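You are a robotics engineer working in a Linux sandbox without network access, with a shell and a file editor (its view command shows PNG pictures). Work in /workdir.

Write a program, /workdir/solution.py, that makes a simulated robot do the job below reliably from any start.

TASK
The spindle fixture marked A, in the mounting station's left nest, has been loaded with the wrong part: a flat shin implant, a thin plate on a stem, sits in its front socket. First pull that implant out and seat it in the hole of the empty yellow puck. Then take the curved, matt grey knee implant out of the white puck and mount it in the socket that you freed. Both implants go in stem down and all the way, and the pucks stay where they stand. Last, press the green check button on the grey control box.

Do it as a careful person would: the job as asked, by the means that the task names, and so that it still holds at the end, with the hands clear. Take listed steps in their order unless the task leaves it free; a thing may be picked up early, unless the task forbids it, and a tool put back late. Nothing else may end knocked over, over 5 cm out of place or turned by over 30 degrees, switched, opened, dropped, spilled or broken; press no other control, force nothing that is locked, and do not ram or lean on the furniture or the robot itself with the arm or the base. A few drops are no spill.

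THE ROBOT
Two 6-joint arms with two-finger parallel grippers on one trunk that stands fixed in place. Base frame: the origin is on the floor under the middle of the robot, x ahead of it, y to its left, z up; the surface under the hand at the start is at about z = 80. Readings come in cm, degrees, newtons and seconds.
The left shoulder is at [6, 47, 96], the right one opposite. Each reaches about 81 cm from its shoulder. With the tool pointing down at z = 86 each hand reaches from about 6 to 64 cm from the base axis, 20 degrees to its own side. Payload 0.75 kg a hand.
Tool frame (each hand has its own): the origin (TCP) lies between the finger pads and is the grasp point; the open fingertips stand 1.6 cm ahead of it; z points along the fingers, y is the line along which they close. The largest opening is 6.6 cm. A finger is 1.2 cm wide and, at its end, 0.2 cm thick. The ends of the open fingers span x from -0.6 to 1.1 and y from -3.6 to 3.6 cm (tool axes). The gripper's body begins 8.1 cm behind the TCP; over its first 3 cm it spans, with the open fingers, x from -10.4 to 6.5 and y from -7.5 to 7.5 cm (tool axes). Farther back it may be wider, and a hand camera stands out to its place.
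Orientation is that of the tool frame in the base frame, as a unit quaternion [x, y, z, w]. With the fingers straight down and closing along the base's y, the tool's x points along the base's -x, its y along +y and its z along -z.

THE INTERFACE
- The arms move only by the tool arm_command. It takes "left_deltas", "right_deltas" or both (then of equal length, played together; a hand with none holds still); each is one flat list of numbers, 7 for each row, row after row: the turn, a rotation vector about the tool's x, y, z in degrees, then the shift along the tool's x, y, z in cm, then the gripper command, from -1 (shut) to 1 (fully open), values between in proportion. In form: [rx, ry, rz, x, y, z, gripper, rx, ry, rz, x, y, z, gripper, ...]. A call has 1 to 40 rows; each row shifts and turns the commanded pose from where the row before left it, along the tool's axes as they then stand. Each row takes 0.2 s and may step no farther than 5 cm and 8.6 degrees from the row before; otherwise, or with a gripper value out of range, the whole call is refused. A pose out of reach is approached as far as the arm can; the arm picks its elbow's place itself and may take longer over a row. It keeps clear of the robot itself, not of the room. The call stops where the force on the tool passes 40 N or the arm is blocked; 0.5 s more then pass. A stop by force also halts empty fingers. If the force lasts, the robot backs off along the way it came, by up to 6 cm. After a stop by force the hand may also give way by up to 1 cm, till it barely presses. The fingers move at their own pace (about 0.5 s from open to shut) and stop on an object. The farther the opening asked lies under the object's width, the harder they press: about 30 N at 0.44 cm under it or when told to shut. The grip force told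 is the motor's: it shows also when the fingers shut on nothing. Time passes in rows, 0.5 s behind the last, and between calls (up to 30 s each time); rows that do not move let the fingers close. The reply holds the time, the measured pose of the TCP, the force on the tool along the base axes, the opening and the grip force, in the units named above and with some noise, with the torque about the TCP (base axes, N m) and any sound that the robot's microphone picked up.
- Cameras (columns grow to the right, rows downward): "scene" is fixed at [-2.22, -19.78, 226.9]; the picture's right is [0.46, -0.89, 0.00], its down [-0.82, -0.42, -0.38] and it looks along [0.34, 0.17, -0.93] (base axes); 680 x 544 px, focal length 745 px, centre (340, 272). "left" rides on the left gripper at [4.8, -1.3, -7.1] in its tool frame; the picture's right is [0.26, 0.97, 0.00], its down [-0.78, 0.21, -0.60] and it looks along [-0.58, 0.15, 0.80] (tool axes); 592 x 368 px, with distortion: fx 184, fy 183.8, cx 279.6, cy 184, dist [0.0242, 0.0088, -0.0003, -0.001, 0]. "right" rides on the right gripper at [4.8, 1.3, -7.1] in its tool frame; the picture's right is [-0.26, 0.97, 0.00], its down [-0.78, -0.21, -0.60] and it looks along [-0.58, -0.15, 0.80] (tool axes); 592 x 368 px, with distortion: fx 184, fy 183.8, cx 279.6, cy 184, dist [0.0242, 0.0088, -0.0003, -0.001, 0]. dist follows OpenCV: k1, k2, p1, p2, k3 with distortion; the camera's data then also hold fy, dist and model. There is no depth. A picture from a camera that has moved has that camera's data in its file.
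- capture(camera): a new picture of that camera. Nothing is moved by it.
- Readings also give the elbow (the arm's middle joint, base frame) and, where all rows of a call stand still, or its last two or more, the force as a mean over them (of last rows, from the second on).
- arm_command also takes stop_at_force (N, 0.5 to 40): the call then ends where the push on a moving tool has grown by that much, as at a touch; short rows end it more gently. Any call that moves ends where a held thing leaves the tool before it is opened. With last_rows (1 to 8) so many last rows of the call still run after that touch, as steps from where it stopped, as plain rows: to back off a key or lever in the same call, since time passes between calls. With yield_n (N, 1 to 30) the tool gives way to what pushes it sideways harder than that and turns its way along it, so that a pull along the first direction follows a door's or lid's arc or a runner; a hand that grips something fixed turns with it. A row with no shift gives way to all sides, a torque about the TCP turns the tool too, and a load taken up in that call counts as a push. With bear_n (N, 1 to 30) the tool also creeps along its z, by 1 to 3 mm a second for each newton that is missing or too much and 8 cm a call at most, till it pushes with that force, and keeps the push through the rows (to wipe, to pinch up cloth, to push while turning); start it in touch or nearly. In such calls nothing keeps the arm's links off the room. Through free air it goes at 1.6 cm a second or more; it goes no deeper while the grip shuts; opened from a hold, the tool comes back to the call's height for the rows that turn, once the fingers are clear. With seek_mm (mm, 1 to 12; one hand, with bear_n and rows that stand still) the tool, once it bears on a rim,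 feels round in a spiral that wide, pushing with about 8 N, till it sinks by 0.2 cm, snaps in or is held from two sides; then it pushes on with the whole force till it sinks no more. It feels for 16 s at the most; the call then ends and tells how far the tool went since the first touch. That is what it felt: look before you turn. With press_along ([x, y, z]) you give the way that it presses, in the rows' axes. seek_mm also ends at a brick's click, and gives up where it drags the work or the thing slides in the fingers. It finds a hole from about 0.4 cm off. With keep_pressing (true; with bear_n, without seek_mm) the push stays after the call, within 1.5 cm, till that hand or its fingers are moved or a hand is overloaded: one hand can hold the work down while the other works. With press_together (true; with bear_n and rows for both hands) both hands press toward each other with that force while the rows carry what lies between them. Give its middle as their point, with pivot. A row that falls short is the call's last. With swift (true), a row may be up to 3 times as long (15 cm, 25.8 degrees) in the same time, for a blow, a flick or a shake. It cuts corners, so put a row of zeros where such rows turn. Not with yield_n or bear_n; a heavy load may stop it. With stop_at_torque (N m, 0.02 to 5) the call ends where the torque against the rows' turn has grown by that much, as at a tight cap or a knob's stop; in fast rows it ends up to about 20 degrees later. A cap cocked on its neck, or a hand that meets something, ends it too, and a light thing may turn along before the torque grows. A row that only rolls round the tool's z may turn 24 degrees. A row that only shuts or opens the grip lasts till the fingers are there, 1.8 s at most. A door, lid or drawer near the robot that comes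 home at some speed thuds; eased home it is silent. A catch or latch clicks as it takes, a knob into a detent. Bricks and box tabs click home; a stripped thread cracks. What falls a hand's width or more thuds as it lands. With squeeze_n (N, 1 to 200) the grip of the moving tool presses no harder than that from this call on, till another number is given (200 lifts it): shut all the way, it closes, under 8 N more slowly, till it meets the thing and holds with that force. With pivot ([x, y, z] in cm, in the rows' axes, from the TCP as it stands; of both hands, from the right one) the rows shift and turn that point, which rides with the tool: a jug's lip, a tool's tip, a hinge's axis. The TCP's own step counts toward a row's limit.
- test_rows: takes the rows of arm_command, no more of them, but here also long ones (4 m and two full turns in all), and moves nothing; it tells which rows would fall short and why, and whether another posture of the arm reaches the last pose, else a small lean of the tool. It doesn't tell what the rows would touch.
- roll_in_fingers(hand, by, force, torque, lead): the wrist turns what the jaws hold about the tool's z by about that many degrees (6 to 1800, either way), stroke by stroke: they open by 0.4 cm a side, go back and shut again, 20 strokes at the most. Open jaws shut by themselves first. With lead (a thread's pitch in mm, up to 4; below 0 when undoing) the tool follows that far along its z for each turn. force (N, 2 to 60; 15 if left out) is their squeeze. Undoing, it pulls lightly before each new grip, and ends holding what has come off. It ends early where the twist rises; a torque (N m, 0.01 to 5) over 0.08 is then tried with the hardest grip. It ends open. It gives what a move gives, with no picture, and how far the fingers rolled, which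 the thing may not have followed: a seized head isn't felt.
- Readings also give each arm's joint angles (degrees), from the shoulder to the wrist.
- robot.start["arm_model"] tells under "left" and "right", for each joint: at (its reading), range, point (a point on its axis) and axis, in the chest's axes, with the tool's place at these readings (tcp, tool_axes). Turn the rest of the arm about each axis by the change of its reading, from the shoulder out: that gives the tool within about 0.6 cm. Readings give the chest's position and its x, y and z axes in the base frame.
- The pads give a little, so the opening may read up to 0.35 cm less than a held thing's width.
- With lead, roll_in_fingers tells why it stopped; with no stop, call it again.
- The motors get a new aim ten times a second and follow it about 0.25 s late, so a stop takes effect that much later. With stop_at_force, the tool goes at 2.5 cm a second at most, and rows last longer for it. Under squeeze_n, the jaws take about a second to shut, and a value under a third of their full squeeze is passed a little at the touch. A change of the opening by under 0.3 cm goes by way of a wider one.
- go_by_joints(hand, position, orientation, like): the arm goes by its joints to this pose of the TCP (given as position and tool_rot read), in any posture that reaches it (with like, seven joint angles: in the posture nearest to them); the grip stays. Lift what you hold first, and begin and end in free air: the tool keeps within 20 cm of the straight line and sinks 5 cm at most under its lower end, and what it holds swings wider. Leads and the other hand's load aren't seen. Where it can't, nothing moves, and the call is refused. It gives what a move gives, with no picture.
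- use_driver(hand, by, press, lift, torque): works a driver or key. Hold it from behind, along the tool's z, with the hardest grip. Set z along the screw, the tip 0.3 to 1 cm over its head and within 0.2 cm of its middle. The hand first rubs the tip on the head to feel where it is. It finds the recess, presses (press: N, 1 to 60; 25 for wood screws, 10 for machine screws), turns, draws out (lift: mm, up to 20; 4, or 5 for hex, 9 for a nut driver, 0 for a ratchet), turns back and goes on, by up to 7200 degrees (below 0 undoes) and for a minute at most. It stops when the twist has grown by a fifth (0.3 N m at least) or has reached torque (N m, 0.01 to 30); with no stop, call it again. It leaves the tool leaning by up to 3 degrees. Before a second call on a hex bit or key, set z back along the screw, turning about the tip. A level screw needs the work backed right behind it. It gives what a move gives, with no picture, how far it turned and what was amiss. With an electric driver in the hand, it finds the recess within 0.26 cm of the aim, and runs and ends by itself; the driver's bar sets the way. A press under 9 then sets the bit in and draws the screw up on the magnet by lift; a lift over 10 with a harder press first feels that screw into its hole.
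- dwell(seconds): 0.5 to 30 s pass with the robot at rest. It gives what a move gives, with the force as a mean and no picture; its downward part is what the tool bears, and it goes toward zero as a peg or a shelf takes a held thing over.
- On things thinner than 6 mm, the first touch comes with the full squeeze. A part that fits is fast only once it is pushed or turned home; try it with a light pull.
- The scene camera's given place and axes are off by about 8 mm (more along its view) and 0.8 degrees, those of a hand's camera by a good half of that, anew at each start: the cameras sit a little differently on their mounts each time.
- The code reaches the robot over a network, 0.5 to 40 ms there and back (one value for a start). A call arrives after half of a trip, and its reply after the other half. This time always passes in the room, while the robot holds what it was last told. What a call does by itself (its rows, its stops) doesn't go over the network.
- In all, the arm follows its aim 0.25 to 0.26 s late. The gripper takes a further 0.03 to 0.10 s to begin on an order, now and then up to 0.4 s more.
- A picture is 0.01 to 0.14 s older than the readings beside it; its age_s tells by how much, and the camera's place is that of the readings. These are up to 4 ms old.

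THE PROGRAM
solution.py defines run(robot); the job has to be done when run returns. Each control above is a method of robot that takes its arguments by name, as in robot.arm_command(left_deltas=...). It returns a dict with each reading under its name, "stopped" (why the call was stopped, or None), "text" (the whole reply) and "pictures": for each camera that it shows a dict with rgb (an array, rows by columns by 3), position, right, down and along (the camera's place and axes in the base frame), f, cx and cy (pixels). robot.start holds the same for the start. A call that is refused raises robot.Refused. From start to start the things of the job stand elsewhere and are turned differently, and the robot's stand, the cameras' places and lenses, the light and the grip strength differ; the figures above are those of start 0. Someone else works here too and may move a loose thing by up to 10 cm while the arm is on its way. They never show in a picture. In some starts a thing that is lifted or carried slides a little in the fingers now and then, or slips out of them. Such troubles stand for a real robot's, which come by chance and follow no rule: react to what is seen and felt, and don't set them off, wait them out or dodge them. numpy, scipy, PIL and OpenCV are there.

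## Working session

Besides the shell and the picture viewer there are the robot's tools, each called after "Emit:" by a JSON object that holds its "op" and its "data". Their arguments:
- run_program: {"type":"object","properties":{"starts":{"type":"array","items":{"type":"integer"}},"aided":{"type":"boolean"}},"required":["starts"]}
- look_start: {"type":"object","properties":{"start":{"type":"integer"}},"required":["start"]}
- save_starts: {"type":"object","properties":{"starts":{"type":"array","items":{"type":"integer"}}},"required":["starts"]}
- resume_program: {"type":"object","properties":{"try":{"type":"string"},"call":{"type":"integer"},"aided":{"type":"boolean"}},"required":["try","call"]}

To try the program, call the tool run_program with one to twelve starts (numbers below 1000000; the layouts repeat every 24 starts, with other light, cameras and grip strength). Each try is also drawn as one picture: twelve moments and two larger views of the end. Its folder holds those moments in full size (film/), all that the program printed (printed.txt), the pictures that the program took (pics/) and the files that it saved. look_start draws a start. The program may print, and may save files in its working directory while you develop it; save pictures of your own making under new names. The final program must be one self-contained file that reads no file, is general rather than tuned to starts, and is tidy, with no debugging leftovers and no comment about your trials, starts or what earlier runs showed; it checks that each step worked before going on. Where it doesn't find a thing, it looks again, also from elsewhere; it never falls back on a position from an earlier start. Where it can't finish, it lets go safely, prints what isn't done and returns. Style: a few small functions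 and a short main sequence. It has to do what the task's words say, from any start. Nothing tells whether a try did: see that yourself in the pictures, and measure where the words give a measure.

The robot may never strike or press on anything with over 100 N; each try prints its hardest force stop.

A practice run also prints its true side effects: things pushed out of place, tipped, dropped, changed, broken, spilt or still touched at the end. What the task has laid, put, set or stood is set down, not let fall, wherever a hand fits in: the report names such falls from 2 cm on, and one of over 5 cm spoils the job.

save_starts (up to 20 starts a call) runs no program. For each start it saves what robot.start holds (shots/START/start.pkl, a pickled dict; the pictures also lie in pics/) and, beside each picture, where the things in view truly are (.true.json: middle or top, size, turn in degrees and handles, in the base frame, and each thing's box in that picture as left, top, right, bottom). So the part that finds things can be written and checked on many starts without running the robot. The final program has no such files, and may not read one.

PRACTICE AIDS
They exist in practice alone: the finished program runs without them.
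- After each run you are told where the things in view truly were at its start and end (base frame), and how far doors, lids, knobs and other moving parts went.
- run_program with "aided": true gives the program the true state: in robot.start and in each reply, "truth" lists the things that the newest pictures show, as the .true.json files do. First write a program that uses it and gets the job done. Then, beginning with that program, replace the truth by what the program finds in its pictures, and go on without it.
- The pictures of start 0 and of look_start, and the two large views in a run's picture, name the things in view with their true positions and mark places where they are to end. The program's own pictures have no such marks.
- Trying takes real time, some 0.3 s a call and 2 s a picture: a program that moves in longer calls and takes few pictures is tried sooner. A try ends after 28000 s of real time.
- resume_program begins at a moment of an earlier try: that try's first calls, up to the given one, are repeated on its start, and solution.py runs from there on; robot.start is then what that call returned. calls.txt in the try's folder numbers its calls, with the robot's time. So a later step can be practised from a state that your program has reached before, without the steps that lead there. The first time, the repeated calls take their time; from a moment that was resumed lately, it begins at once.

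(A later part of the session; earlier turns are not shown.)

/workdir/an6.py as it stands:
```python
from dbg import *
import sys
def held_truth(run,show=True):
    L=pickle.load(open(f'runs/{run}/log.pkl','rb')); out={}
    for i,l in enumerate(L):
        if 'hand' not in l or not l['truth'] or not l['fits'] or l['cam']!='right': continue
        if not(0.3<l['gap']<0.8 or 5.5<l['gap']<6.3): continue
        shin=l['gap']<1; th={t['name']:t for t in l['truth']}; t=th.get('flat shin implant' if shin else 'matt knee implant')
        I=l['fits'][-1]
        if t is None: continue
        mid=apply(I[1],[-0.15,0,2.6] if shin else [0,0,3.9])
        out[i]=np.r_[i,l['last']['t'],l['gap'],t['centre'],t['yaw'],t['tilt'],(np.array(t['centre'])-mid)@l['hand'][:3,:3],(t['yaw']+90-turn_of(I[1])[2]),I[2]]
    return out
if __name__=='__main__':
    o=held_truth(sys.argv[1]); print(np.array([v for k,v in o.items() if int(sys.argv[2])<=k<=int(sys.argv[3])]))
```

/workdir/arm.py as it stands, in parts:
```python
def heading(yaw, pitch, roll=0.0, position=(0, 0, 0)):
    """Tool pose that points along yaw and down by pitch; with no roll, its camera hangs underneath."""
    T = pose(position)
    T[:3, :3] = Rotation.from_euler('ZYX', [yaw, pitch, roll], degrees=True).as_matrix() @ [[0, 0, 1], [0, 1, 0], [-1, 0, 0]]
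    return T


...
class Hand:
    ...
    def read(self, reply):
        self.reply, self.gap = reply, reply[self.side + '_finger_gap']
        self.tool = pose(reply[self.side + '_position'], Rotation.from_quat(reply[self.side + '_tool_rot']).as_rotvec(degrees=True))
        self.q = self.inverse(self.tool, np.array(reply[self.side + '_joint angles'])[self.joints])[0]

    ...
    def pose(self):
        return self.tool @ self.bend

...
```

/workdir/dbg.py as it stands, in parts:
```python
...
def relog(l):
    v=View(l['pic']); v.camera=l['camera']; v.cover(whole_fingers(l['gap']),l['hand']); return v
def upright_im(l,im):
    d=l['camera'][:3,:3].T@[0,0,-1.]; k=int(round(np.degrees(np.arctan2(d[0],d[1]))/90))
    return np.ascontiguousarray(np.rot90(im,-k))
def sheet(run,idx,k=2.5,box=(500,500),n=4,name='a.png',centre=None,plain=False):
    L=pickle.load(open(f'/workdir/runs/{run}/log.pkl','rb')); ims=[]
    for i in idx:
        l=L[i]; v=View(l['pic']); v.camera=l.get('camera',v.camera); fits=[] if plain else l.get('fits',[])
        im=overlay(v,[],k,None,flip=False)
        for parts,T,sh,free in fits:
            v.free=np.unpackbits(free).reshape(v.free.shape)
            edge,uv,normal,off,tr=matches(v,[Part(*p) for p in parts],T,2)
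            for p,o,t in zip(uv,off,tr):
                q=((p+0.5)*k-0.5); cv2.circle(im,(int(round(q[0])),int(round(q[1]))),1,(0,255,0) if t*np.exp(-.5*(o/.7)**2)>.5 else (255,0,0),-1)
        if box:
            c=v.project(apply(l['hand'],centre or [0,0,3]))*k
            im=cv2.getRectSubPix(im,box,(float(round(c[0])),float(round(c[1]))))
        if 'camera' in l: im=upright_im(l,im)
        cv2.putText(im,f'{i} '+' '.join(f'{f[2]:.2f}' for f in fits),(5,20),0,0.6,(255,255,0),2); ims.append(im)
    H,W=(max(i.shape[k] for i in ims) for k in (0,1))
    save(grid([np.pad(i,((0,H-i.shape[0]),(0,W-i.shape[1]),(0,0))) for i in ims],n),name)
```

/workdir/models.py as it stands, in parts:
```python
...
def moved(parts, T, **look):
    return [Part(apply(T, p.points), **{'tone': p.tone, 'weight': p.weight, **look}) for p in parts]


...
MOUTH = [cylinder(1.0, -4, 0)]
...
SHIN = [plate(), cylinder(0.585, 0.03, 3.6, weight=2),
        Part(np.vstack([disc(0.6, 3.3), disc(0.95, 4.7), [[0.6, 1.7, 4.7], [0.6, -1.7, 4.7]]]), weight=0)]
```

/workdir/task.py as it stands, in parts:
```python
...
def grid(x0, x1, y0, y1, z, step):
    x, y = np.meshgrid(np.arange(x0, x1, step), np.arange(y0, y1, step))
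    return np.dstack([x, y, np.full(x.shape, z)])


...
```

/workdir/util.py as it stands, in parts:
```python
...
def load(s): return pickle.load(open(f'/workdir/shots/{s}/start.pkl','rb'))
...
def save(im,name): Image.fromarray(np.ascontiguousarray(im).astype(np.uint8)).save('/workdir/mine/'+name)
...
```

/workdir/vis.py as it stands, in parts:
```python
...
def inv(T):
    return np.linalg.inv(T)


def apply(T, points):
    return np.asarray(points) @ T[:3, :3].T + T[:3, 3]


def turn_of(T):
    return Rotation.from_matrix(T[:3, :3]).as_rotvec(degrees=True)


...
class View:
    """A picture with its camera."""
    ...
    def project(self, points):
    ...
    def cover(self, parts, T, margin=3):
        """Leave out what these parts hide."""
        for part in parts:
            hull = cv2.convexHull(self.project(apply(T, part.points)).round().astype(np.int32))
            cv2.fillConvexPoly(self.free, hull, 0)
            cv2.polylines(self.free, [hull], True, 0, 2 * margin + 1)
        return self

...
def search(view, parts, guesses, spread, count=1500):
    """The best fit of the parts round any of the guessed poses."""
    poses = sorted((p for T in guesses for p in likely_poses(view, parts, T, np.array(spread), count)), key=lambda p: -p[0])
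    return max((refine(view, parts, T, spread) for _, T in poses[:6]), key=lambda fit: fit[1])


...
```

```bash
cd /workdir && python - <<'E'
import pickle
L=pickle.load(open('runs/017_start8/log.pkl','rb'))
for t in L[35]['truth']: print(t)
E
grep -n "" runs/017_start8/dev.txt | sed -n '60,125p' | cut -c1-170
```

```text
{'name': 'flat shin implant', 'centre': [46.6, -32.4, 84.6], 'size': [7.0, 4.3, 5.2], 'yaw': -105.0, 'tilt': 0, 'foot_top_z': [82.0, 87.2]}
{'name': 'yellow puck socket', 'top': [46.9, -32.4, 82.0], 'size': [1.4, 1.4], 'yaw': -113.0}
{'name': 'matt knee implant', 'centre': [69.6, -19.0, 109.5], 'size': [6.0, 5.7, 7.8], 'yaw': -89.0, 'tilt': 3, 'foot_top_z': [105.4, 113.6]}
{'name': 'check button', 'centre': [61.7, 35.0, 86.8], 'handles': [[61.7, 35.0, 87.4]], 'moves': 'slides', 'axis': [0.0, 0.0, -1.0], 'now': -0.0, 'shut_open': [0.0, 0.5]}
{'name': 'spindle fixture', 'centre': [75.0, -19.0, 119.0], 'size': [13.6, 13.6, 42.0], 'yaw': -90.0, 'tilt': 0, 'foot_top_z': [98.0, 140.0]}
{'name': 'left turning nest', 'centre': [75.0, -19.0, 95.9], 'moves': 'turns', 'axis': [0.0, 0.0, 1.0], 'pivot': [75.0, -19.0, 98.0], 'now': -0.0, 'shut_open': [0.0, 360.0]}
{'name': 'catch tray', 'centre': [60.5, -20.0, 80.7], 'size': [12.5, 10.0, 1.4], 'yaw': -90.0, 'tilt': 0, 'foot_top_z': [80.0, 81.4]}
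{'name': 'right turning nest', 'centre': [75.0, -51.0, 95.9], 'moves': 'turns', 'axis': [0.0, 0.0, 1.0], 'pivot': [75.0, -51.0, 98.0], 'now': 0.0, 'shut_open': [0.0, 360.0]}
{'name': 'spindle fixture', 'centre': [86.5, 11.0, 101.0], 'size': [13.6, 13.6, 42.0], 'yaw': -70.0, 'tilt': 0, 'foot_top_z': [80.0, 122.0]}
{'name': 'carrier puck', 'centre': [46.9, -32.4, 82.3], 'size': [9.2, 9.2, 4.6], 'yaw': -113.0, 'tilt': 0, 'foot_top_z': [80.0, 84.6]}
{'name': 'carrier puck', 'centre': [44.0, -11.1, 82.3], 'size': [9.2, 9.2, 4.6], 'yaw': -90.0, 'tilt': 0, 'foot_top_z': [80.0, 84.6]}
{'name': 'hold-down plate', 'centre': [75.2, -19.0, 152.3], 'moves': 'slides', 'axis': [0.0, 0.0, -1.0], 'now': -0.0, 'shut_open': [0.0, 8.0]}
{'name': 'emergency stop button', 'centre': [62.7, 52.8, 88.7], 'handles': [[62.7, 52.8, 89.3]], 'moves': 'slides', 'axis': [0.0, 0.0, -1.0], 'now': 0.0, 'shut_open': [0.0, 0.9]}
{'name': 'nest selector switch', 'centre': [62.0, 46.5, 87.1], 'handles': [[62.0, 46.5, 87.8]], 'moves': 'turns', 'axis': [0.0, 0.0, -1.0], 'pivot': [62.0, 46.5, 86.1], 'now': -40.0, 'shut_open': [-40.0, 40.0]}
{'name': 'turn button', 'centre': [61.7, 40.5, 86.8], 'handles': [[61.7, 40.5, 87.4]], 'moves': 'slides', 'axis': [0.0, 0.0, -1.0], 'now': -0.0, 'shut_open': [0.0, 0.5]}
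60:  fit 19 shin [ 47.71 -31.88  81.81] [  1.    0.7 -11.7] 0.7
61:SEATED? [ -0.05  -0.01  -2.64   1.01   0.7  -16.93]
62:  fit 20 white [ 44.65 -10.62  84.65] [-0.2  0.4  0.1] 0.85
63:  fit 21 white [ 44.74 -10.73  84.69] [ 0.  -0.2 -1.2] 0.86
64:approach 6 # 51 t 69.3 [ 36.7 -11.6  90.5] [ 0.01 -1.02 -0.9  -1.26  3.06 -0.9 ] F [2 3 6] gap 6.6 q [ 71  25 113 -88  65 136]
65:  fit 22 white [ 44.71 -10.7   84.65] [ 0.1  0.  -1.3] 0.8
66:approach 6 # 53 t 71.2 [ 36.8 -10.7  91.2] [ 0.04 -0.2  -0.25 -0.4  -0.02  0.1 ] F [ -3 -13   4] gap 6.6 q [ 72  26 112 -91  67 138]
67:  fit 23 white [ 44.71 -10.7   84.67] [ 0.2  0.1 -1.4] 0.81
68:approach 4 # 55 t 72.9 [ 38.5 -10.6  90.8] [-0.12 -0.01 -0.03 -0.04 -0.03  0.02] F [ -6 -12   5] gap 6.6 q [ 69  28 110 -92  65 138]
69:  fit 24 white [ 44.72 -10.68  84.66] [ 0.2  0.3 -1.4] 0.81
70:approach 2 # 57 t 74.7 [ 40.5 -10.7  90.1] [-0.07 -0.04 -0.05 -0.1  -0.18 -0.06] F [ -6 -12   4] gap 6.6 q [ 67  29 108 -94  63 138]
71:  fit 25 white [ 44.72 -10.64  84.7 ] [ 0.1  0.1 -0.2] 0.82
72:approach 0 # 59 t 76.6 [ 42.4 -10.6  89.4] [ 0.02  0.07 -0.08 -0.1  -0.03 -1.08] F [ -7 -11   6] gap 6.6 q [ 64  31 106 -96  62 138]
73:  fit 26 white [ 44.74 -10.61  84.65] [ 0.   0.6 -1.3] 0.77
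74:gripped # 61 t 78.9 [ 42.5 -10.5  89.5] [-0.01  0.04 -0.08  0.01 -0.37 -0.03] F [ -7 -12   6] gap 6.0 q [ 64  32 106 -96  62 138]
75:    slip [-0.1   0.09 -0.01  0.33  0.5   0.06] 0.81
76:  fit 26 knee [ 44.76 -10.53  82.26] [ 0.3  0.5 -1.2] 0.81
77:    slip [-0.06 -0.01 -0.   -0.16  0.64 -0.09] 0.8
78:  fit 27 knee [ 44.46 -10.66  82.8 ] [-0.1  2.3 -1.3] 0.8
79:lift # 63 t 81.3 [ 42.4 -10.6  90.1] [-0.1  -0.09 -0.91 -0.26  1.19  0.02] F [  2   2 -14] gap 6.0 q [ 64  30 106 -95  61 136]
80:    slip [-0.02  0.   -0.02 -0.23  0.35  0.15] 0.83
81:  fit 28 knee [ 44.67 -10.58  85.27] [-0.4  1.4 -1. ] 0.83
82:lift # 65 t 83.3 [ 42.5 -10.5  92.6] [ 0.    0.   -0.45 -0.49  0.59  0.12] F [  1   0 -13] gap 6.0 q [ 64  27 106 -93  61 132]
83:    slip [-0.02 -0.04  0.   -0.29  0.26  0.14] 0.83
84:  fit 29 knee [ 44.75 -10.57  87.17] [-0.1  0.8 -1. ] 0.83
85:lift # 67 t 85.0 [ 42.5 -10.5  94.4] [ 0.01  0.01 -0.1  -0.15  0.02  0.1 ] F [  0  -1 -14] gap 6.0 q [ 64  25 105 -92  62 130]
86:  fit 30 fixture [ 70.32 -18.63 105.72] [-0.1  0.4  0.4] 0.79
87:    slip [-0.02 -0.   -0.03 -0.13  0.59  0.23] 0.79
88:  fit 30 knee [ 63.03 -17.54 109.32] [ 1.1 -2.8  1.6] 0.79
89:put [-8.   0.   2.5] off [0.6  1.26 0.89] [ 1.1 -2.8  1.6] # 71 t 92.4 [ 60.3 -17.8 116.4]  F [-18 -13  -9] gap 6.0 q [ 39  19  72 -67  43  75]
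90:  fit 31 fixture [ 70.39 -18.43 105.64] [ 0.  -0.1 -0.3] 0.71
91:    slip [-0.03  0.02 -0.   -0.02  0.62  0.24] 0.8
92:  fit 31 knee [ 67.52 -18.57 108.17] [-0.4 -0.2  0.8] 0.8
93:put [-3.   0.   2.2] off [ 0.17 -0.25  0.39] [-0.4 -0.2  0.8] # 73 t 95.3 [ 65.1 -18.6 115.4]  F [-21 -15 -10] gap 6.0 q [ 35  28  59 -58  44  64]
94:  fit 32 fixture [ 70.33 -18.55 105.61] [-0.1  0.   0.3] 0.69
95:    slip [ 0.01 -0.06 -0.02 -0.13  0.24 -0.09] 0.77
96:  fit 32 knee [ 70.   -18.54 107.63] [ 0.2 -0.7 -1. ] 0.77
97:put [-0.5  0.   2. ] off [0.18 0.11 0.02] [ 0.2 -0.7 -1. ] # 75 t 97.3 [ 67.6 -18.5 114.8]  F [-25 -17 -12] gap 6.0 q [ 34  34  50 -55  45  60]
98:  fit 33 fixture [ 70.33 -18.45 105.56] [ 0.  -0.1 -0.1] 0.7
99:    slip [-0.12  0.   -0.03 -0.01  1.    0.31] 0.8
100:  fit 33 knee [ 70.29 -18.58 106.98] [-0.1  1.   0.6] 0.8
101:put [0.  0.  1.4] off [-0.03 -0.15  0.03] [-0.1  1.   0.6] # 77 t 99.0 [ 68.1 -18.6 114.2]  F [-24 -15 -10] gap 6.0 q [ 33  35  49 -52  45  57]
102:  fit 34 fixture [ 70.32 -18.49 105.5 ] [-0.   0.   0.2] 0.73
103:    slip [-0.1   0.02 -0.04  0.02  1.03  0.4 ] 0.8
104:  fit 34 knee [ 70.43 -18.55 106.29] [ 0.6  0.  -0.3] 0.8
105:put [0.  0.  0.5] off [0.1  0.   0.27] [ 0.6  0.  -0.3] # 79 t 101.2 [ 68.1 -18.6 113.5]  F [21 14  3] gap 6.0 q [ 34  34  51 -56  43  63]
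106:  fit 35 fixture [ 70.31 -18.51 105.49] [ 0.   0.1 -0. ] 0.74
107:    slip [-0.1  -0.01 -0.02 -0.16  0.95  0.41] 0.8
108:  fit 35 knee [ 70.36 -18.49 105.54] [-0.1 -0.7  0.3] 0.8
109:put [ 0.   0.  -0.7] off [0.03 0.03 0.72] [-0.1 -0.7  0.3] # 81 t 103.3 [ 67.9 -18.5 112.7]  F [24 17  6] gap 6.0 q [ 34  34  55 -60  42  66]
110:  fit 36 fixture [ 70.36 -18.42 105.59] [ 0.  -0.2 -0.1] 0.7
111:    slip [-0.08 -0.02  0.   -0.12  0.55  0.36] 0.78
112:  fit 36 knee [ 70.37 -18.42 107.22] [-0.1 -1.   0.4] 0.78
113:put [0.  0.  1.4] off [ 0.05 -0.03  0.29] [-0.1 -1.   0.4] # 83 t 105.6 [ 67.9 -18.4 114.4]  F [-24 -16 -11] gap 6.0 q [ 34  34  50 -56  44  61]
114:  fit 37 fixture [ 70.29 -18.49 105.54] [-0.   0.  -0.1] 0.74
115:    slip [-0.11 -0.   -0.03  0.04  0.79  0.45] 0.81
116:  fit 37 knee [ 70.28 -18.4  106.07] [ 0.3  0.3 -0. ] 0.81
117:put [0.  0.  0.5] off [-0.01  0.04  0.02] [ 0.3  0.3 -0. ] # 85 t 107.9 [ 68.  -18.4 113.3]  F [-5 -2 -1] gap 6.0 q [ 34  35  51 -56  44  62]
118:  fit 38 fixture [ 70.35 -18.49 105.54] [-0.1 -0.   0.1] 0.75
119:    slip [-0.08 -0.01 -0.02 -0.17  0.96  0.39] 0.78
120:  fit 38 knee [ 70.39 -18.47 105.56] [ 0.3 -0.5 -0. ] 0.78
121:put [ 0.   0.  -0.7] off [0.04 0.06 0.72] [ 0.3 -0.5 -0. ] # 87 t 110.3 [ 68.  -18.5 112.7]  F [25 17  6] gap 6.0 q [ 34  34  54 -59  42  66]
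122:  fit 39 fixture [ 70.37 -18.45 105.58] [ 0.  -0.2 -0. ] 0.71
123:    slip [-0.05 -0.03 -0.03 -0.37  0.66  0.16] 0.76
124:  fit 39 knee [ 70.49 -18.44 107.01] [-0.1 -0.7  0. ] 0.76
125:put [0.15 0.   1.4 ] off [0.   0.01 0.09] [-0.1 -0.7  0. ] # 89 t 112.6 [ 68.  -18.4 114.2]  F [-25 -17 -12] gap 6.0 q [ 34  34  50 -56  44  61]
```

```bash
cd /workdir && python an6.py 017_start8 41 70; python -c "
from dbg import *
sheet('017_start8',[26,29,31,35],k=2.5,box=(600,700),n=4,centre=[1.4,0,3])
"
```

```text
[[ 41.   117.     6.    69.7  -19.1  109.5  -90.     3.     0.21  -0.61  -0.71   0.63   0.86]
 [ 42.   119.3    6.    69.5  -19.1  110.4  -90.     3.     0.17  -0.57  -0.77   0.38   0.84]
 [ 43.   121.     6.    69.5  -18.9  109.6  -89.     2.     0.22  -0.57  -0.69   1.35   0.77]
 [ 44.   123.     6.    69.4  -19.   109.5  -89.     4.     0.12  -0.54  -0.75   0.79   0.77]
 [ 45.   125.4    6.    69.8  -19.1  111.2  -89.     3.     0.2   -0.68  -0.72   0.33   0.79]
 [ 46.   127.6    6.    70.   -19.2  110.2  -90.     3.     0.21  -0.61  -0.63   0.38   0.88]
 [ 47.   129.3    6.    70.   -19.   109.7  -89.     3.     0.22  -0.64  -0.64   1.47   0.79]
 [ 48.   131.6    6.    69.9  -19.   109.5  -89.     4.     0.14  -0.55  -0.7    1.13   0.77]
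 [ 49.   133.9    6.    69.6  -18.9  110.   -89.     3.     0.15  -0.51  -0.66   0.99   0.77]
 [ 50.   135.8    6.    69.4  -18.9  109.5  -89.     3.     0.15  -0.57  -0.71  -0.03   0.74]
 [ 51.   138.1    6.    69.2  -19.2  110.4  -90.     3.     0.24  -0.62  -0.71  -0.04   0.86]
 [ 52.   140.7    6.    69.2  -19.1  109.5  -90.     3.     0.19  -0.59  -0.68   0.26   0.83]
 [ 53.   142.8    6.    69.4  -18.9  111.5  -90.     3.     0.32  -0.37  -0.7    1.15   0.83]
 [ 54.   145.6    6.    69.5  -18.8  110.2  -89.     2.     0.21  -0.55  -0.75   0.59   0.72]
 [ 55.   147.7    6.    69.6  -18.9  109.5  -89.     3.     0.15  -0.44  -0.68   1.22   0.78]
 [ 56.   149.8    6.    69.7  -19.1  110.6  -89.     3.     0.15  -0.57  -0.71   0.21   0.83]
 [ 57.   152.2    6.    69.7  -19.3  110.1  -90.     3.     0.21  -0.5   -0.67   0.41   0.87]
 [ 58.   154.2    6.    69.6  -19.2  109.6  -89.     2.     0.17  -0.62  -0.71   0.73   0.84]
 [ 59.   156.     6.    69.5  -19.1  109.5  -90.     3.     0.14  -0.51  -0.74  -0.06   0.85]]
```

View /workdir/mine/a.png

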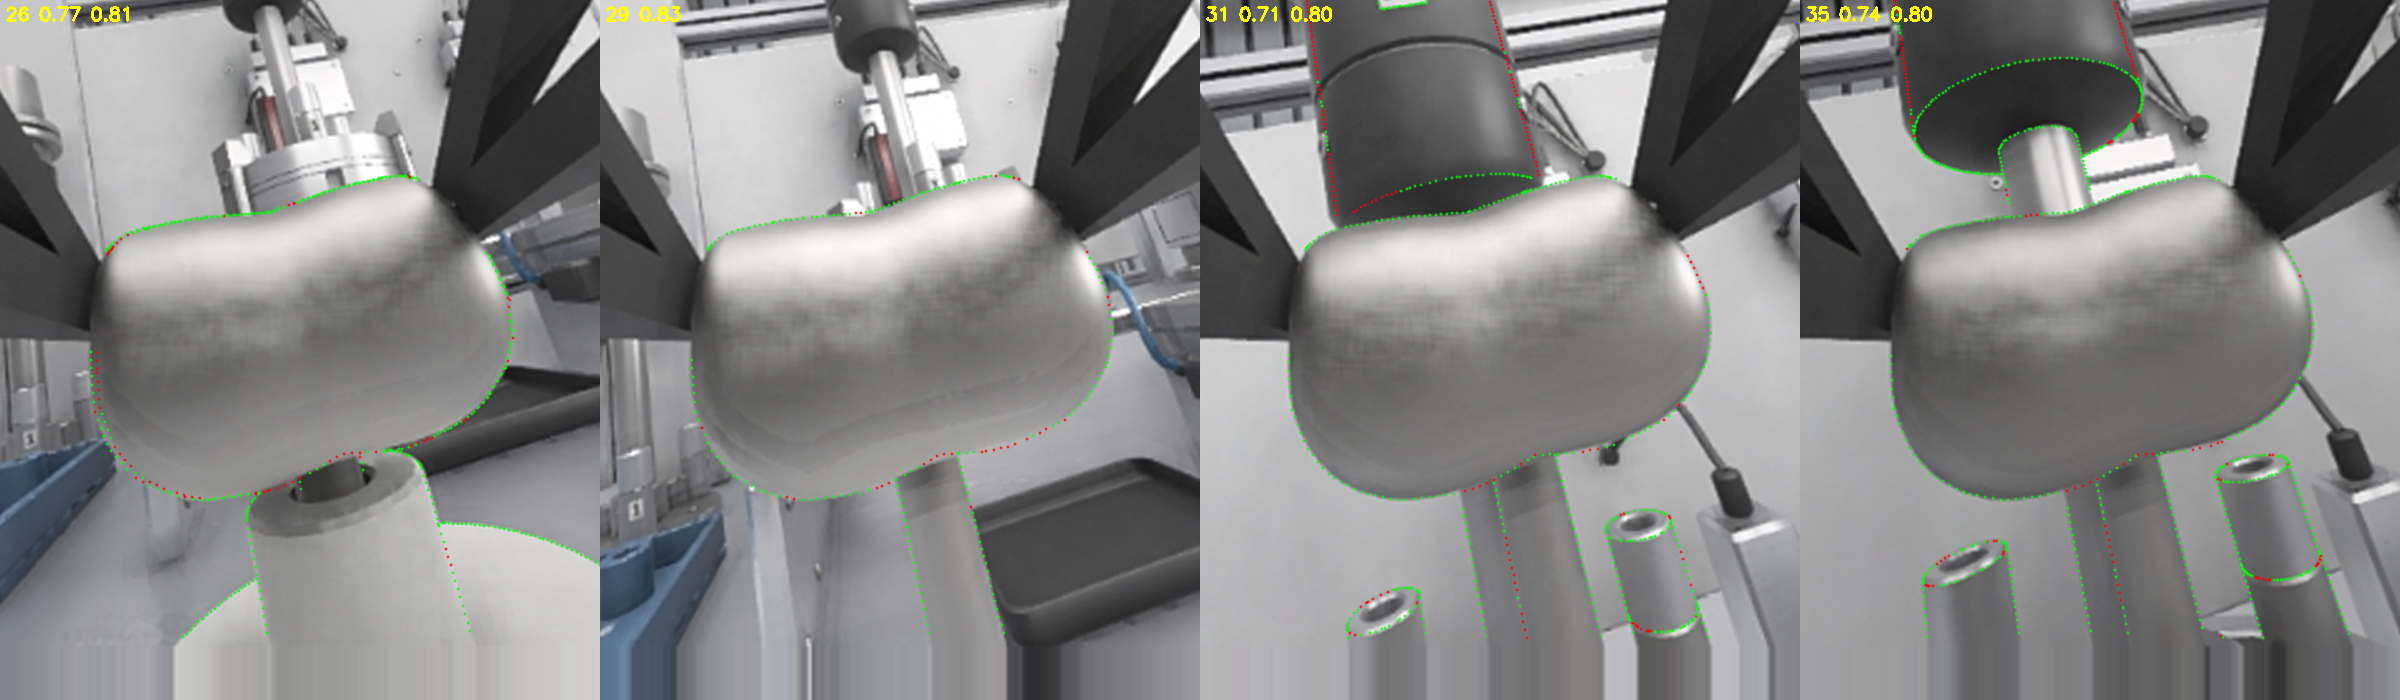

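```bash
cd /workdir && cat > ev1.py <<'E'
from dbg import *
import sys,glob
exec(open('arm.py').read().split('class Unfinished')[0])
grasp=pose([-1.1, 0, 4.95]) @ heading(0, 4, -90) @ pose([0, 0, -1.6]); pinch=grasp@pose([0.4,0,1.2]); PP=moved(SHIN,inv(pinch))
for run in sys.argv[1:]:
    L=pickle.load(open(f'runs/{run}/log.pkl','rb')); held=None; n=0
    for i,l in enumerate(L):
        if 'hand' not in l or not l['fits'] or not 0.3<l['gap']<0.8: continue
        I=l['fits'][-1]
        if held is None: held=inv(l['hand'])@I[1]
        if len(l['fits'])<2 or l['fits'][-2][1][2,3]>95: continue
        H=l['fits'][-2][1]; th={t['name']:t for t in l['truth']}
        v=relog(l).cover(MOUTH,H)
        T,share=search(v,PP,[l['hand']@held@pinch@pose([0,0,0.3])],[0.3,0.05,0.5,1,3,1],4000)
        d=inv(l['hand']@held@pinch)@T; T=T@inv(pinch)
        def err(T):
            if 'yellow puck socket' not in th: return np.zeros(3)
            tr=np.array(th['flat shin implant']['centre'])-th['yellow puck socket']['top']-[0,0,2.6]
            return (apply(T,[-0.15,0,2.6])-H[:3,3]-tr)@pose(turn=[0,0,turn_of(T)[2]])[:3,:3]
        print(run,i,'h',round(T[2,3]-H[2,3],1),'old',err(I[1]),round(I[2],2),'new',err(T),round(share,2),d[:3,3],turn_of(d).round(1))
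        n+=1
        if n>8: break
E
python ev1.py 017_start7 017_start10 017_start3 017_start5 017_start6 017_start11
```

```text
017_start7 12 h 4.3 old [-0.25  0.29  0.11] 0.5 new [ 0.1   0.15 -0.01] 0.66 [-0.1   0.01  0.45] [-1.6  5.  -0.5]
017_start7 13 h 2.5 old [-0.13 -0.    0.09] 0.61 new [0.08 0.1  0.05] 0.63 [-0.11  0.02  0.4 ] [-1.3  6.4  0.2]
017_start7 14 h 1.5 old [-0.37  0.28  0.14] 0.46 new [0.03 0.07 0.07] 0.63 [-0.04 -0.    0.36] [-1.3  6.3  0.4]
017_start7 15 h 0.5 old [-0.27  0.32  0.17] 0.57 new [0.79 0.58 0.19] 0.67 [-0.45 -0.13  1.11] [-0.7  6.8  0.8]
017_start7 16 h 0.1 old [-0.37  0.15  0.11] 0.55 new [0.84 0.38 0.07] 0.6 [-0.19 -0.01  1.15] [ 1.  -1.3  1.9]
017_start7 17 h 1.4 old [-0.34  0.26  0.07] 0.48 new [ 0.04  0.19 -0.02] 0.66 [-0.2  -0.01  0.4 ] [-1.   6.5 -0.8]
017_start7 18 h 0.5 old [-0.38  0.19  0.13] 0.52 new [0.11 0.1  0.03] 0.59 [-0.1   0.02  0.48] [-1.   6.4  1. ]
017_start7 19 h -0.0 old [-0.41  0.17  0.11] 0.63 new [ 0.47  0.26 -0.02] 0.58 [-0.12  0.03  0.94] [-0.5  4.   2.6]
017_start7 20 h 1.3 old [-0.43  0.2   0.12] 0.42 new [ 0.15  0.12 -0.02] 0.64 [0.12 0.09 0.57] [ 0.1 -1.9  2. ]
017_start10 12 h 5.1 old [-0.83 -0.01  0.1 ] 0.52 new [ 0.01 -0.02  0.07] 0.72 [-0.16 -0.09  0.94] [-2.   2.1  0.7]
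017_start10 13 h 2.7 old [-0.88  0.04  0.09] 0.49 new [-0.12 -0.03  0.1 ] 0.75 [-0.   -0.06  0.81] [-1.4  0.3  1.2]
017_start10 14 h 1.6 old [-0.62 -0.08  0.16] 0.27 new [-0.07 -0.07  0.09] 0.7 [ 0.18 -0.07  0.81] [-1.7 -3.3  1.7]
017_start10 15 h 0.5 old [-0.61 -0.29  0.01] 0.6 new [0.09 0.05 0.11] 0.74 [-0.06 -0.09  0.9 ] [-1.1 -0.8  1.1]
017_start10 16 h 0.7 old [-0.57 -0.25 -0.01] 0.52 new [0.07 0.   0.05] 0.77 [-0.02 -0.06  0.93] [-2.2 -2.   0.2]
017_start10 17 h -0.2 old [-0.89 -0.19 -0.18] 0.55 new [ 0.32  0.12 -0.24] 0.55 [0.02 0.1  1.38] [-0.4 -4.3  1.7]
017_start10 18 h 1.5 old [-0.93 -0.19 -0.19] 0.47 new [-0.04  0.02  0.04] 0.8 [-0.17 -0.11  0.84] [1.7 4.5 1.4]
017_start10 19 h 0.6 old [-0.83 -0.19 -0.13] 0.54 new [0.07 0.01 0.08] 0.76 [-0.05 -0.12  0.94] [ 0.7 -0.7  0.6]
017_start10 20 h -0.0 old [-0.92 -0.23 -0.21] 0.54 new [-0.19 -0.08 -0.04] 0.83 [ 0.13 -0.1   0.86] [-0.3 -5.9 -1. ]
017_start3 12 h 5.2 old [0.05 0.13 0.  ] 0.69 new [0.18 0.14 0.07] 0.74 [ 0.05 -0.1   0.13] [-1.7 -3.8  1.4]
017_start3 13 h 2.5 old [ 0.09  0.08 -0.  ] 0.68 new [ 0.32 -0.08 -0.11] 0.71 [0.04 0.05 0.22] [-2.1  4.3  0.3]
017_start3 14 h 1.2 old [0.1  0.03 0.1 ] 0.65 new [ 0.82 -0.02 -0.09] 0.59 [0.07 0.12 0.75] [-0.3 -5.4  0.7]
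017_start3 15 h 0.6 old [ 0.04 -0.04  0.06] 0.64 new [ 1.87 -0.05  0.  ] 0.61 [0.03 0.02 1.7 ] [ 2.1 -3.   2. ]
017_start3 16 h -0.0 old [ 0.08 -0.03  0.11] 0.6 new [ 1.92 -0.19 -0.06] 0.62 [0.2  0.14 1.81] [ 0.7 -5.   2.5]
017_start3 17 h 1.4 old [ 0.01 -0.01  0.04] 0.61 new [ 0.92 -0.36  0.05] 0.57 [ 0.32 -0.07  0.91] [-2.2 -0.2 -0.2]
017_start3 18 h 0.5 old [ 0.01 -0.01  0.12] 0.66 new [-0.04 -0.4   0.13] 0.52 [ 0.49 -0.05 -0.  ] [-1.2 -4.2  0.5]
017_start3 19 h -0.7 old [ 0.03 -0.02 -0.  ] 0.63 new [ 0.39 -0.24  0.06] 0.63 [ 0.28 -0.11  0.39] [-1.5 -4.2  0.8]
017_start3 20 h -1.8 old [0.2  0.04 0.08] 0.65 new [ 1.78 -0.52 -0.01] 0.67 [0.69 0.02 1.52] [0.4 1.9 2.9]
017_start5 12 h 5.1 old [ 0.11  0.25 -0.01] 0.64 new [-0.19  0.59  0.08] 0.63 [-0.32 -0.06 -0.42] [ 2.  -1.9  1.5]
017_start5 13 h 2.5 old [0.06 0.06 0.05] 0.52 new [ 0.22  0.24 -0.01] 0.54 [-0.38 -0.01  0.14] [ 0.   3.4 -1.5]
017_start5 14 h 1.5 old [ 0.07  0.04 -0.02] 0.56 new [ 0.18  0.08 -0.04] 0.55 [-0.09 -0.07  0.21] [-1.5 -0.1 -0.1]
017_start5 15 h 0.6 old [ 0.   -0.03 -0.01] 0.55 new [0.53 0.39 0.11] 0.45 [-0.51 -0.1   0.39] [2.  5.  0.4]
017_start5 16 h -0.3 old [ 0.01 -0.02  0.  ] 0.56 new [ 1.16  0.62 -0.29] 0.59 [-0.6   0.15  1.24] [-2.6  3.4  2.2]
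017_start5 17 h 1.4 old [ 0.12 -0.02 -0.01] 0.47 new [ 0.72  0.13 -0.19] 0.54 [-0.09  0.08  0.72] [-1.6 -5.7  1.4]
017_start5 18 h 0.1 old [ 0.   -0.1   0.03] 0.53 new [ 1.34  0.6  -0.25] 0.51 [-0.6   0.13  1.39] [-2.6  2.6  2.1]
017_start5 19 h 0.5 old [-0.02 -0.04  0.01] 0.6 new [0.43 0.29 0.06] 0.47 [-0.42 -0.07  0.37] [ 1.3  1.7 -1.1]
017_start5 20 h -0.7 old [-0.08 -0.03 -0.1 ] 0.57 new [ 0.11  0.02 -0.15] 0.54 [0.2  0.11 0.16] [-0.  -6.9  1.9]
017_start6 12 h 4.1 old [-0.01  0.04  0.01] 0.69 new [-0.03  0.    0.01] 0.69 [ 0.11 -0.03 -0.06] [-0.9 -2.6 -0. ]
017_start6 13 h 2.7 old [ 0.    0.02 -0.01] 0.69 new [-0.19 -0.06  0.06] 0.74 [-0.07 -0.05 -0.35] [0.5 5.9 0.8]
017_start6 14 h 1.7 old [-0.03  0.03  0.07] 0.68 new [-0.25 -0.08  0.17] 0.72 [ 0.2  -0.09 -0.32] [ 0.1 -1.8  1.4]
017_start6 15 h 0.7 old [0.01 0.05 0.04] 0.78 new [-0.4  -0.18  0.18] 0.84 [ 0.2  -0.08 -0.61] [1.4 3.4 1.7]
017_start6 16 h 0.2 old [0.03 0.05 0.14] 0.72 new [-0.38 -0.09  0.27] 0.66 [ 0.31 -0.06 -0.48] [ 1.7 -4.7 -0.2]
017_start6 17 h 1.6 old [-0.02  0.04  0.05] 0.65 new [-0.06  0.06  0.05] 0.71 [-0.12 -0.02 -0.14] [-0.9  3.2 -0.3]
017_start6 18 h 0.4 old [-0.01  0.01  0.07] 0.71 new [-0.31 -0.15  0.11] 0.76 [ 0.11 -0.04 -0.37] [-1.3  3.9  0.8]
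017_start6 19 h -0.8 old [0.1  0.08 0.09] 0.67 new [-0.09 -0.01  0.08] 0.73 [ 0.19 -0.06 -0.14] [-2.  -4.3 -1. ]
017_start6 20 h -1.9 old [0.11 0.07 0.12] 0.65 new [ 0.49 -0.68  0.05] 0.58 [ 0.56 -0.03  0.27] [-0.3  7.  -1.9]
017_start11 12 h 4.9 old [ 0.03 -0.   -0.  ] 0.66 new [-0.26  0.34  0.15] 0.64 [-0.24 -0.08 -0.36] [ 2.  -3.1  1.7]
017_start11 13 h 2.6 old [-0.02 -0.01  0.03] 0.72 new [ 0.11 -0.81  0.09] 0.66 [ 0.71  0.03 -0.07] [2.5 4.1 1.7]
017_start11 14 h 1.7 old [0.02 0.1  0.04] 0.72 new [ 0.56 -0.48  0.18] 0.6 [ 0.54 -0.1   0.42] [2.2 2.3 2.3]
017_start11 15 h 0.5 old [-0.06  0.06  0.02] 0.67 new [ 0.42 -0.56 -0.01] 0.62 [ 0.68 -0.04  0.64] [-2.1 -4.8 -0.3]
017_start11 16 h -1.0 old [-0.02 -0.   -0.01] 0.72 new [ 0.77 -0.71 -0.09] 0.52 [0.58 0.   0.74] [-1.4  3.9 -1.3]
017_start11 17 h -1.9 old [-0.04 -0.02  0.04] 0.63 new [ 0.87 -0.68 -0.06] 0.62 [ 0.55 -0.01  0.94] [-1.5  1.1 -1.4]
```

```bash
cd /workdir && cat > zoom.py <<'E'
from dbg import *
import sys
def zoom(items,k=4,box=(420,560),centre=(0,2.2,2.5),n=6,name='a.png'):
    ims=[]
    for run,i in items:
        l=pickle.load(open(f'/workdir/runs/{run}/log.pkl','rb'))[i]; v=View(l['pic']); v.camera=l['camera']
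        im=cv2.resize((255*(v.rgb/255)**0.8).astype(np.uint8),None,fx=k,fy=k,interpolation=cv2.INTER_CUBIC)
        c=v.project(apply(l['hand'],centre))*k
        im=upright_im(l,cv2.getRectSubPix(im,box,(float(round(c[0])),float(round(c[1])))))
        cv2.putText(im,f'{run[4:]} {i}',(5,20),0,0.6,(255,255,0),2); ims.append(im)
    save(grid(ims,n),name)
E
python -c "
from zoom import *
zoom([(f'017_start{s}',i) for i in (12,14) for s in (3,5,6,11,10)],box=(520,480),centre=(0,-2.2,2.5),n=5)
"
```

```text
(no output)
```

View /workdir/mine/a.png

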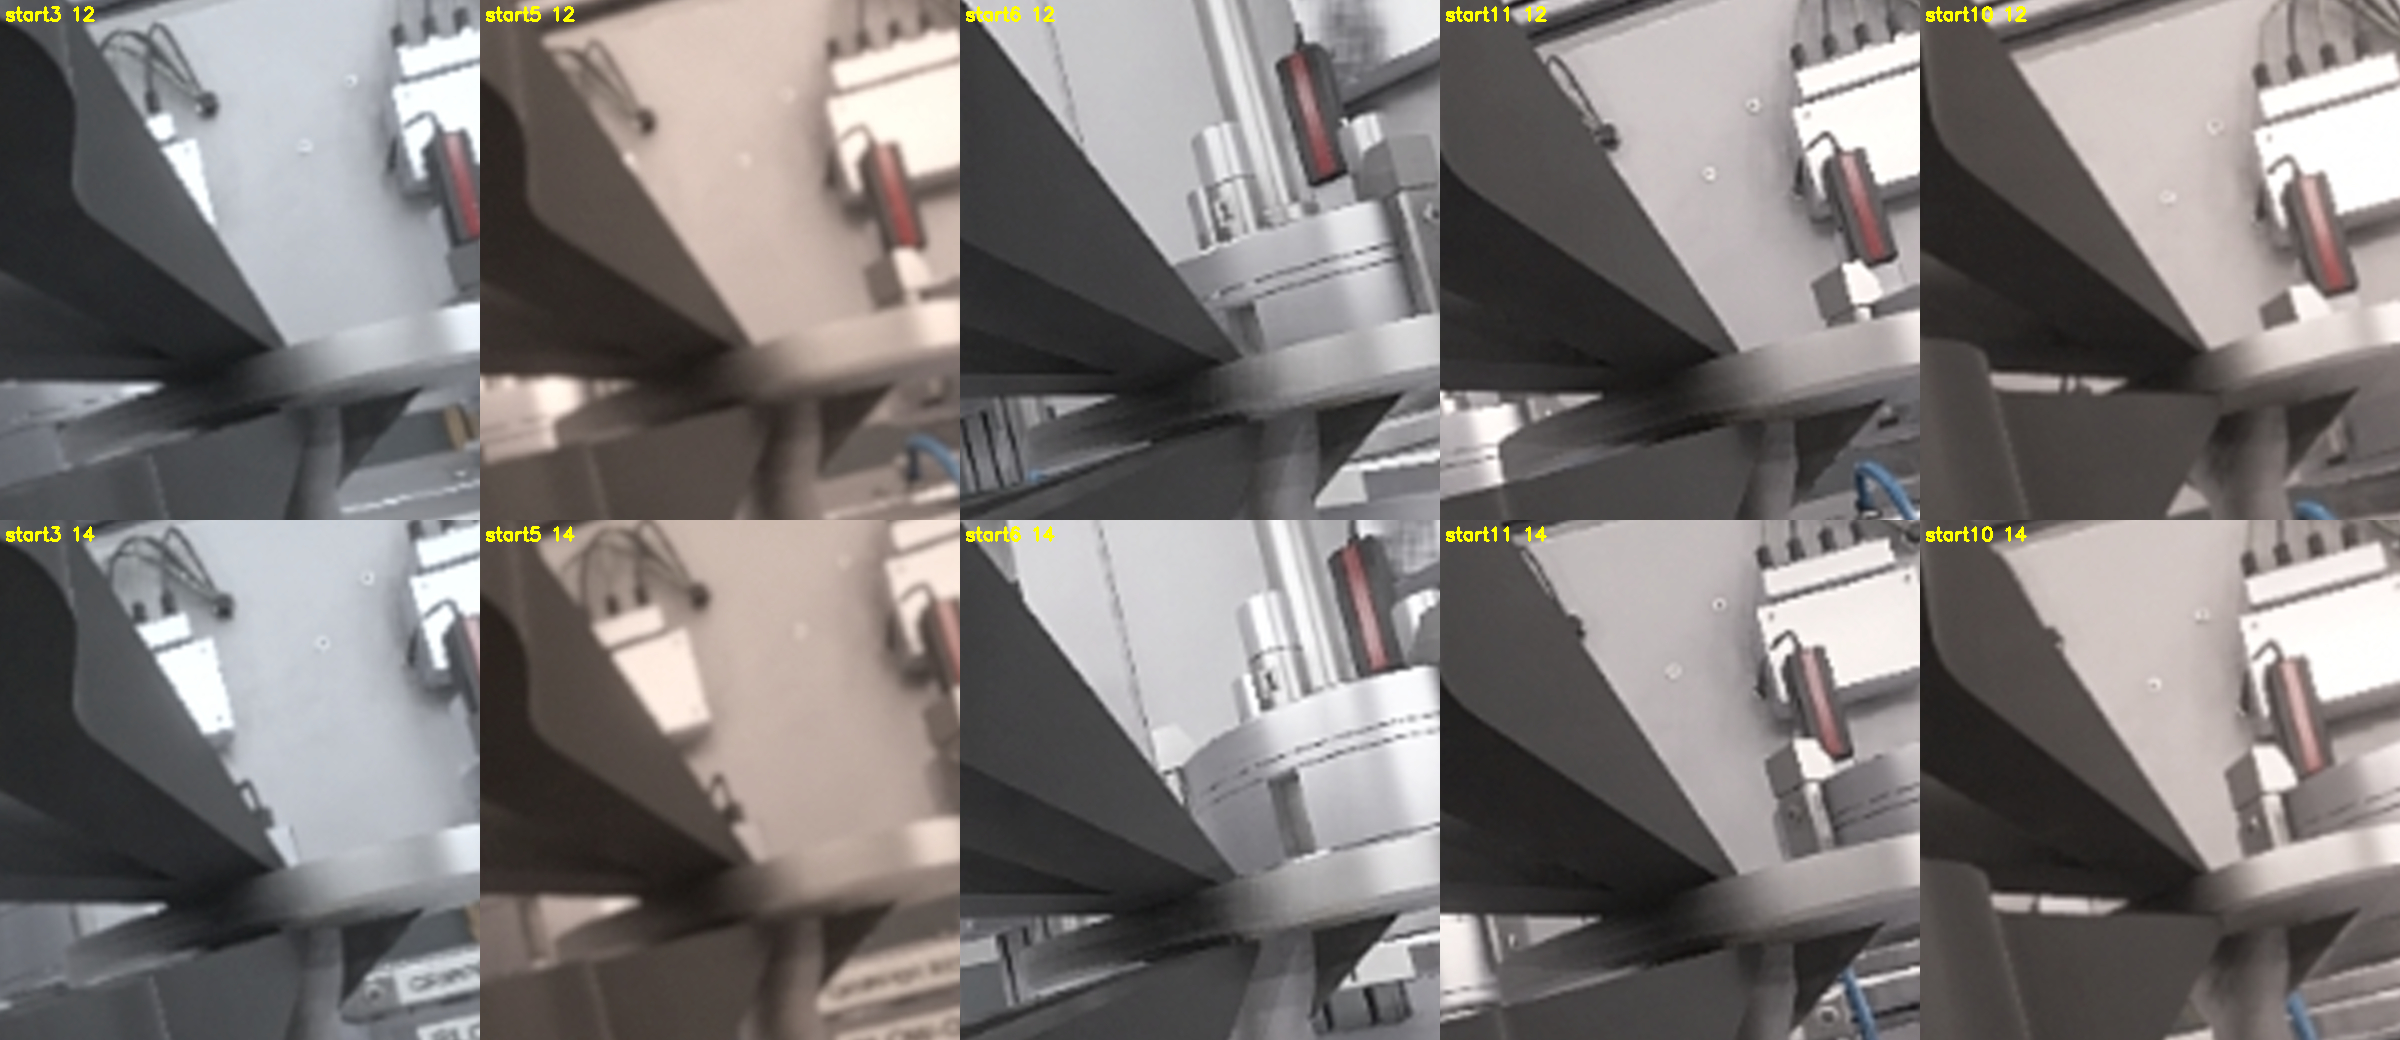

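```bash
cd /workdir && python -c "
from zoom import *
zoom([(f'017_start{s}',i) for i in (12,14) for s in (3,5,6,11,10)],k=3.5,box=(520,400),centre=(0,2.6,2.6),n=5)
"
```

```text
(no output)
```

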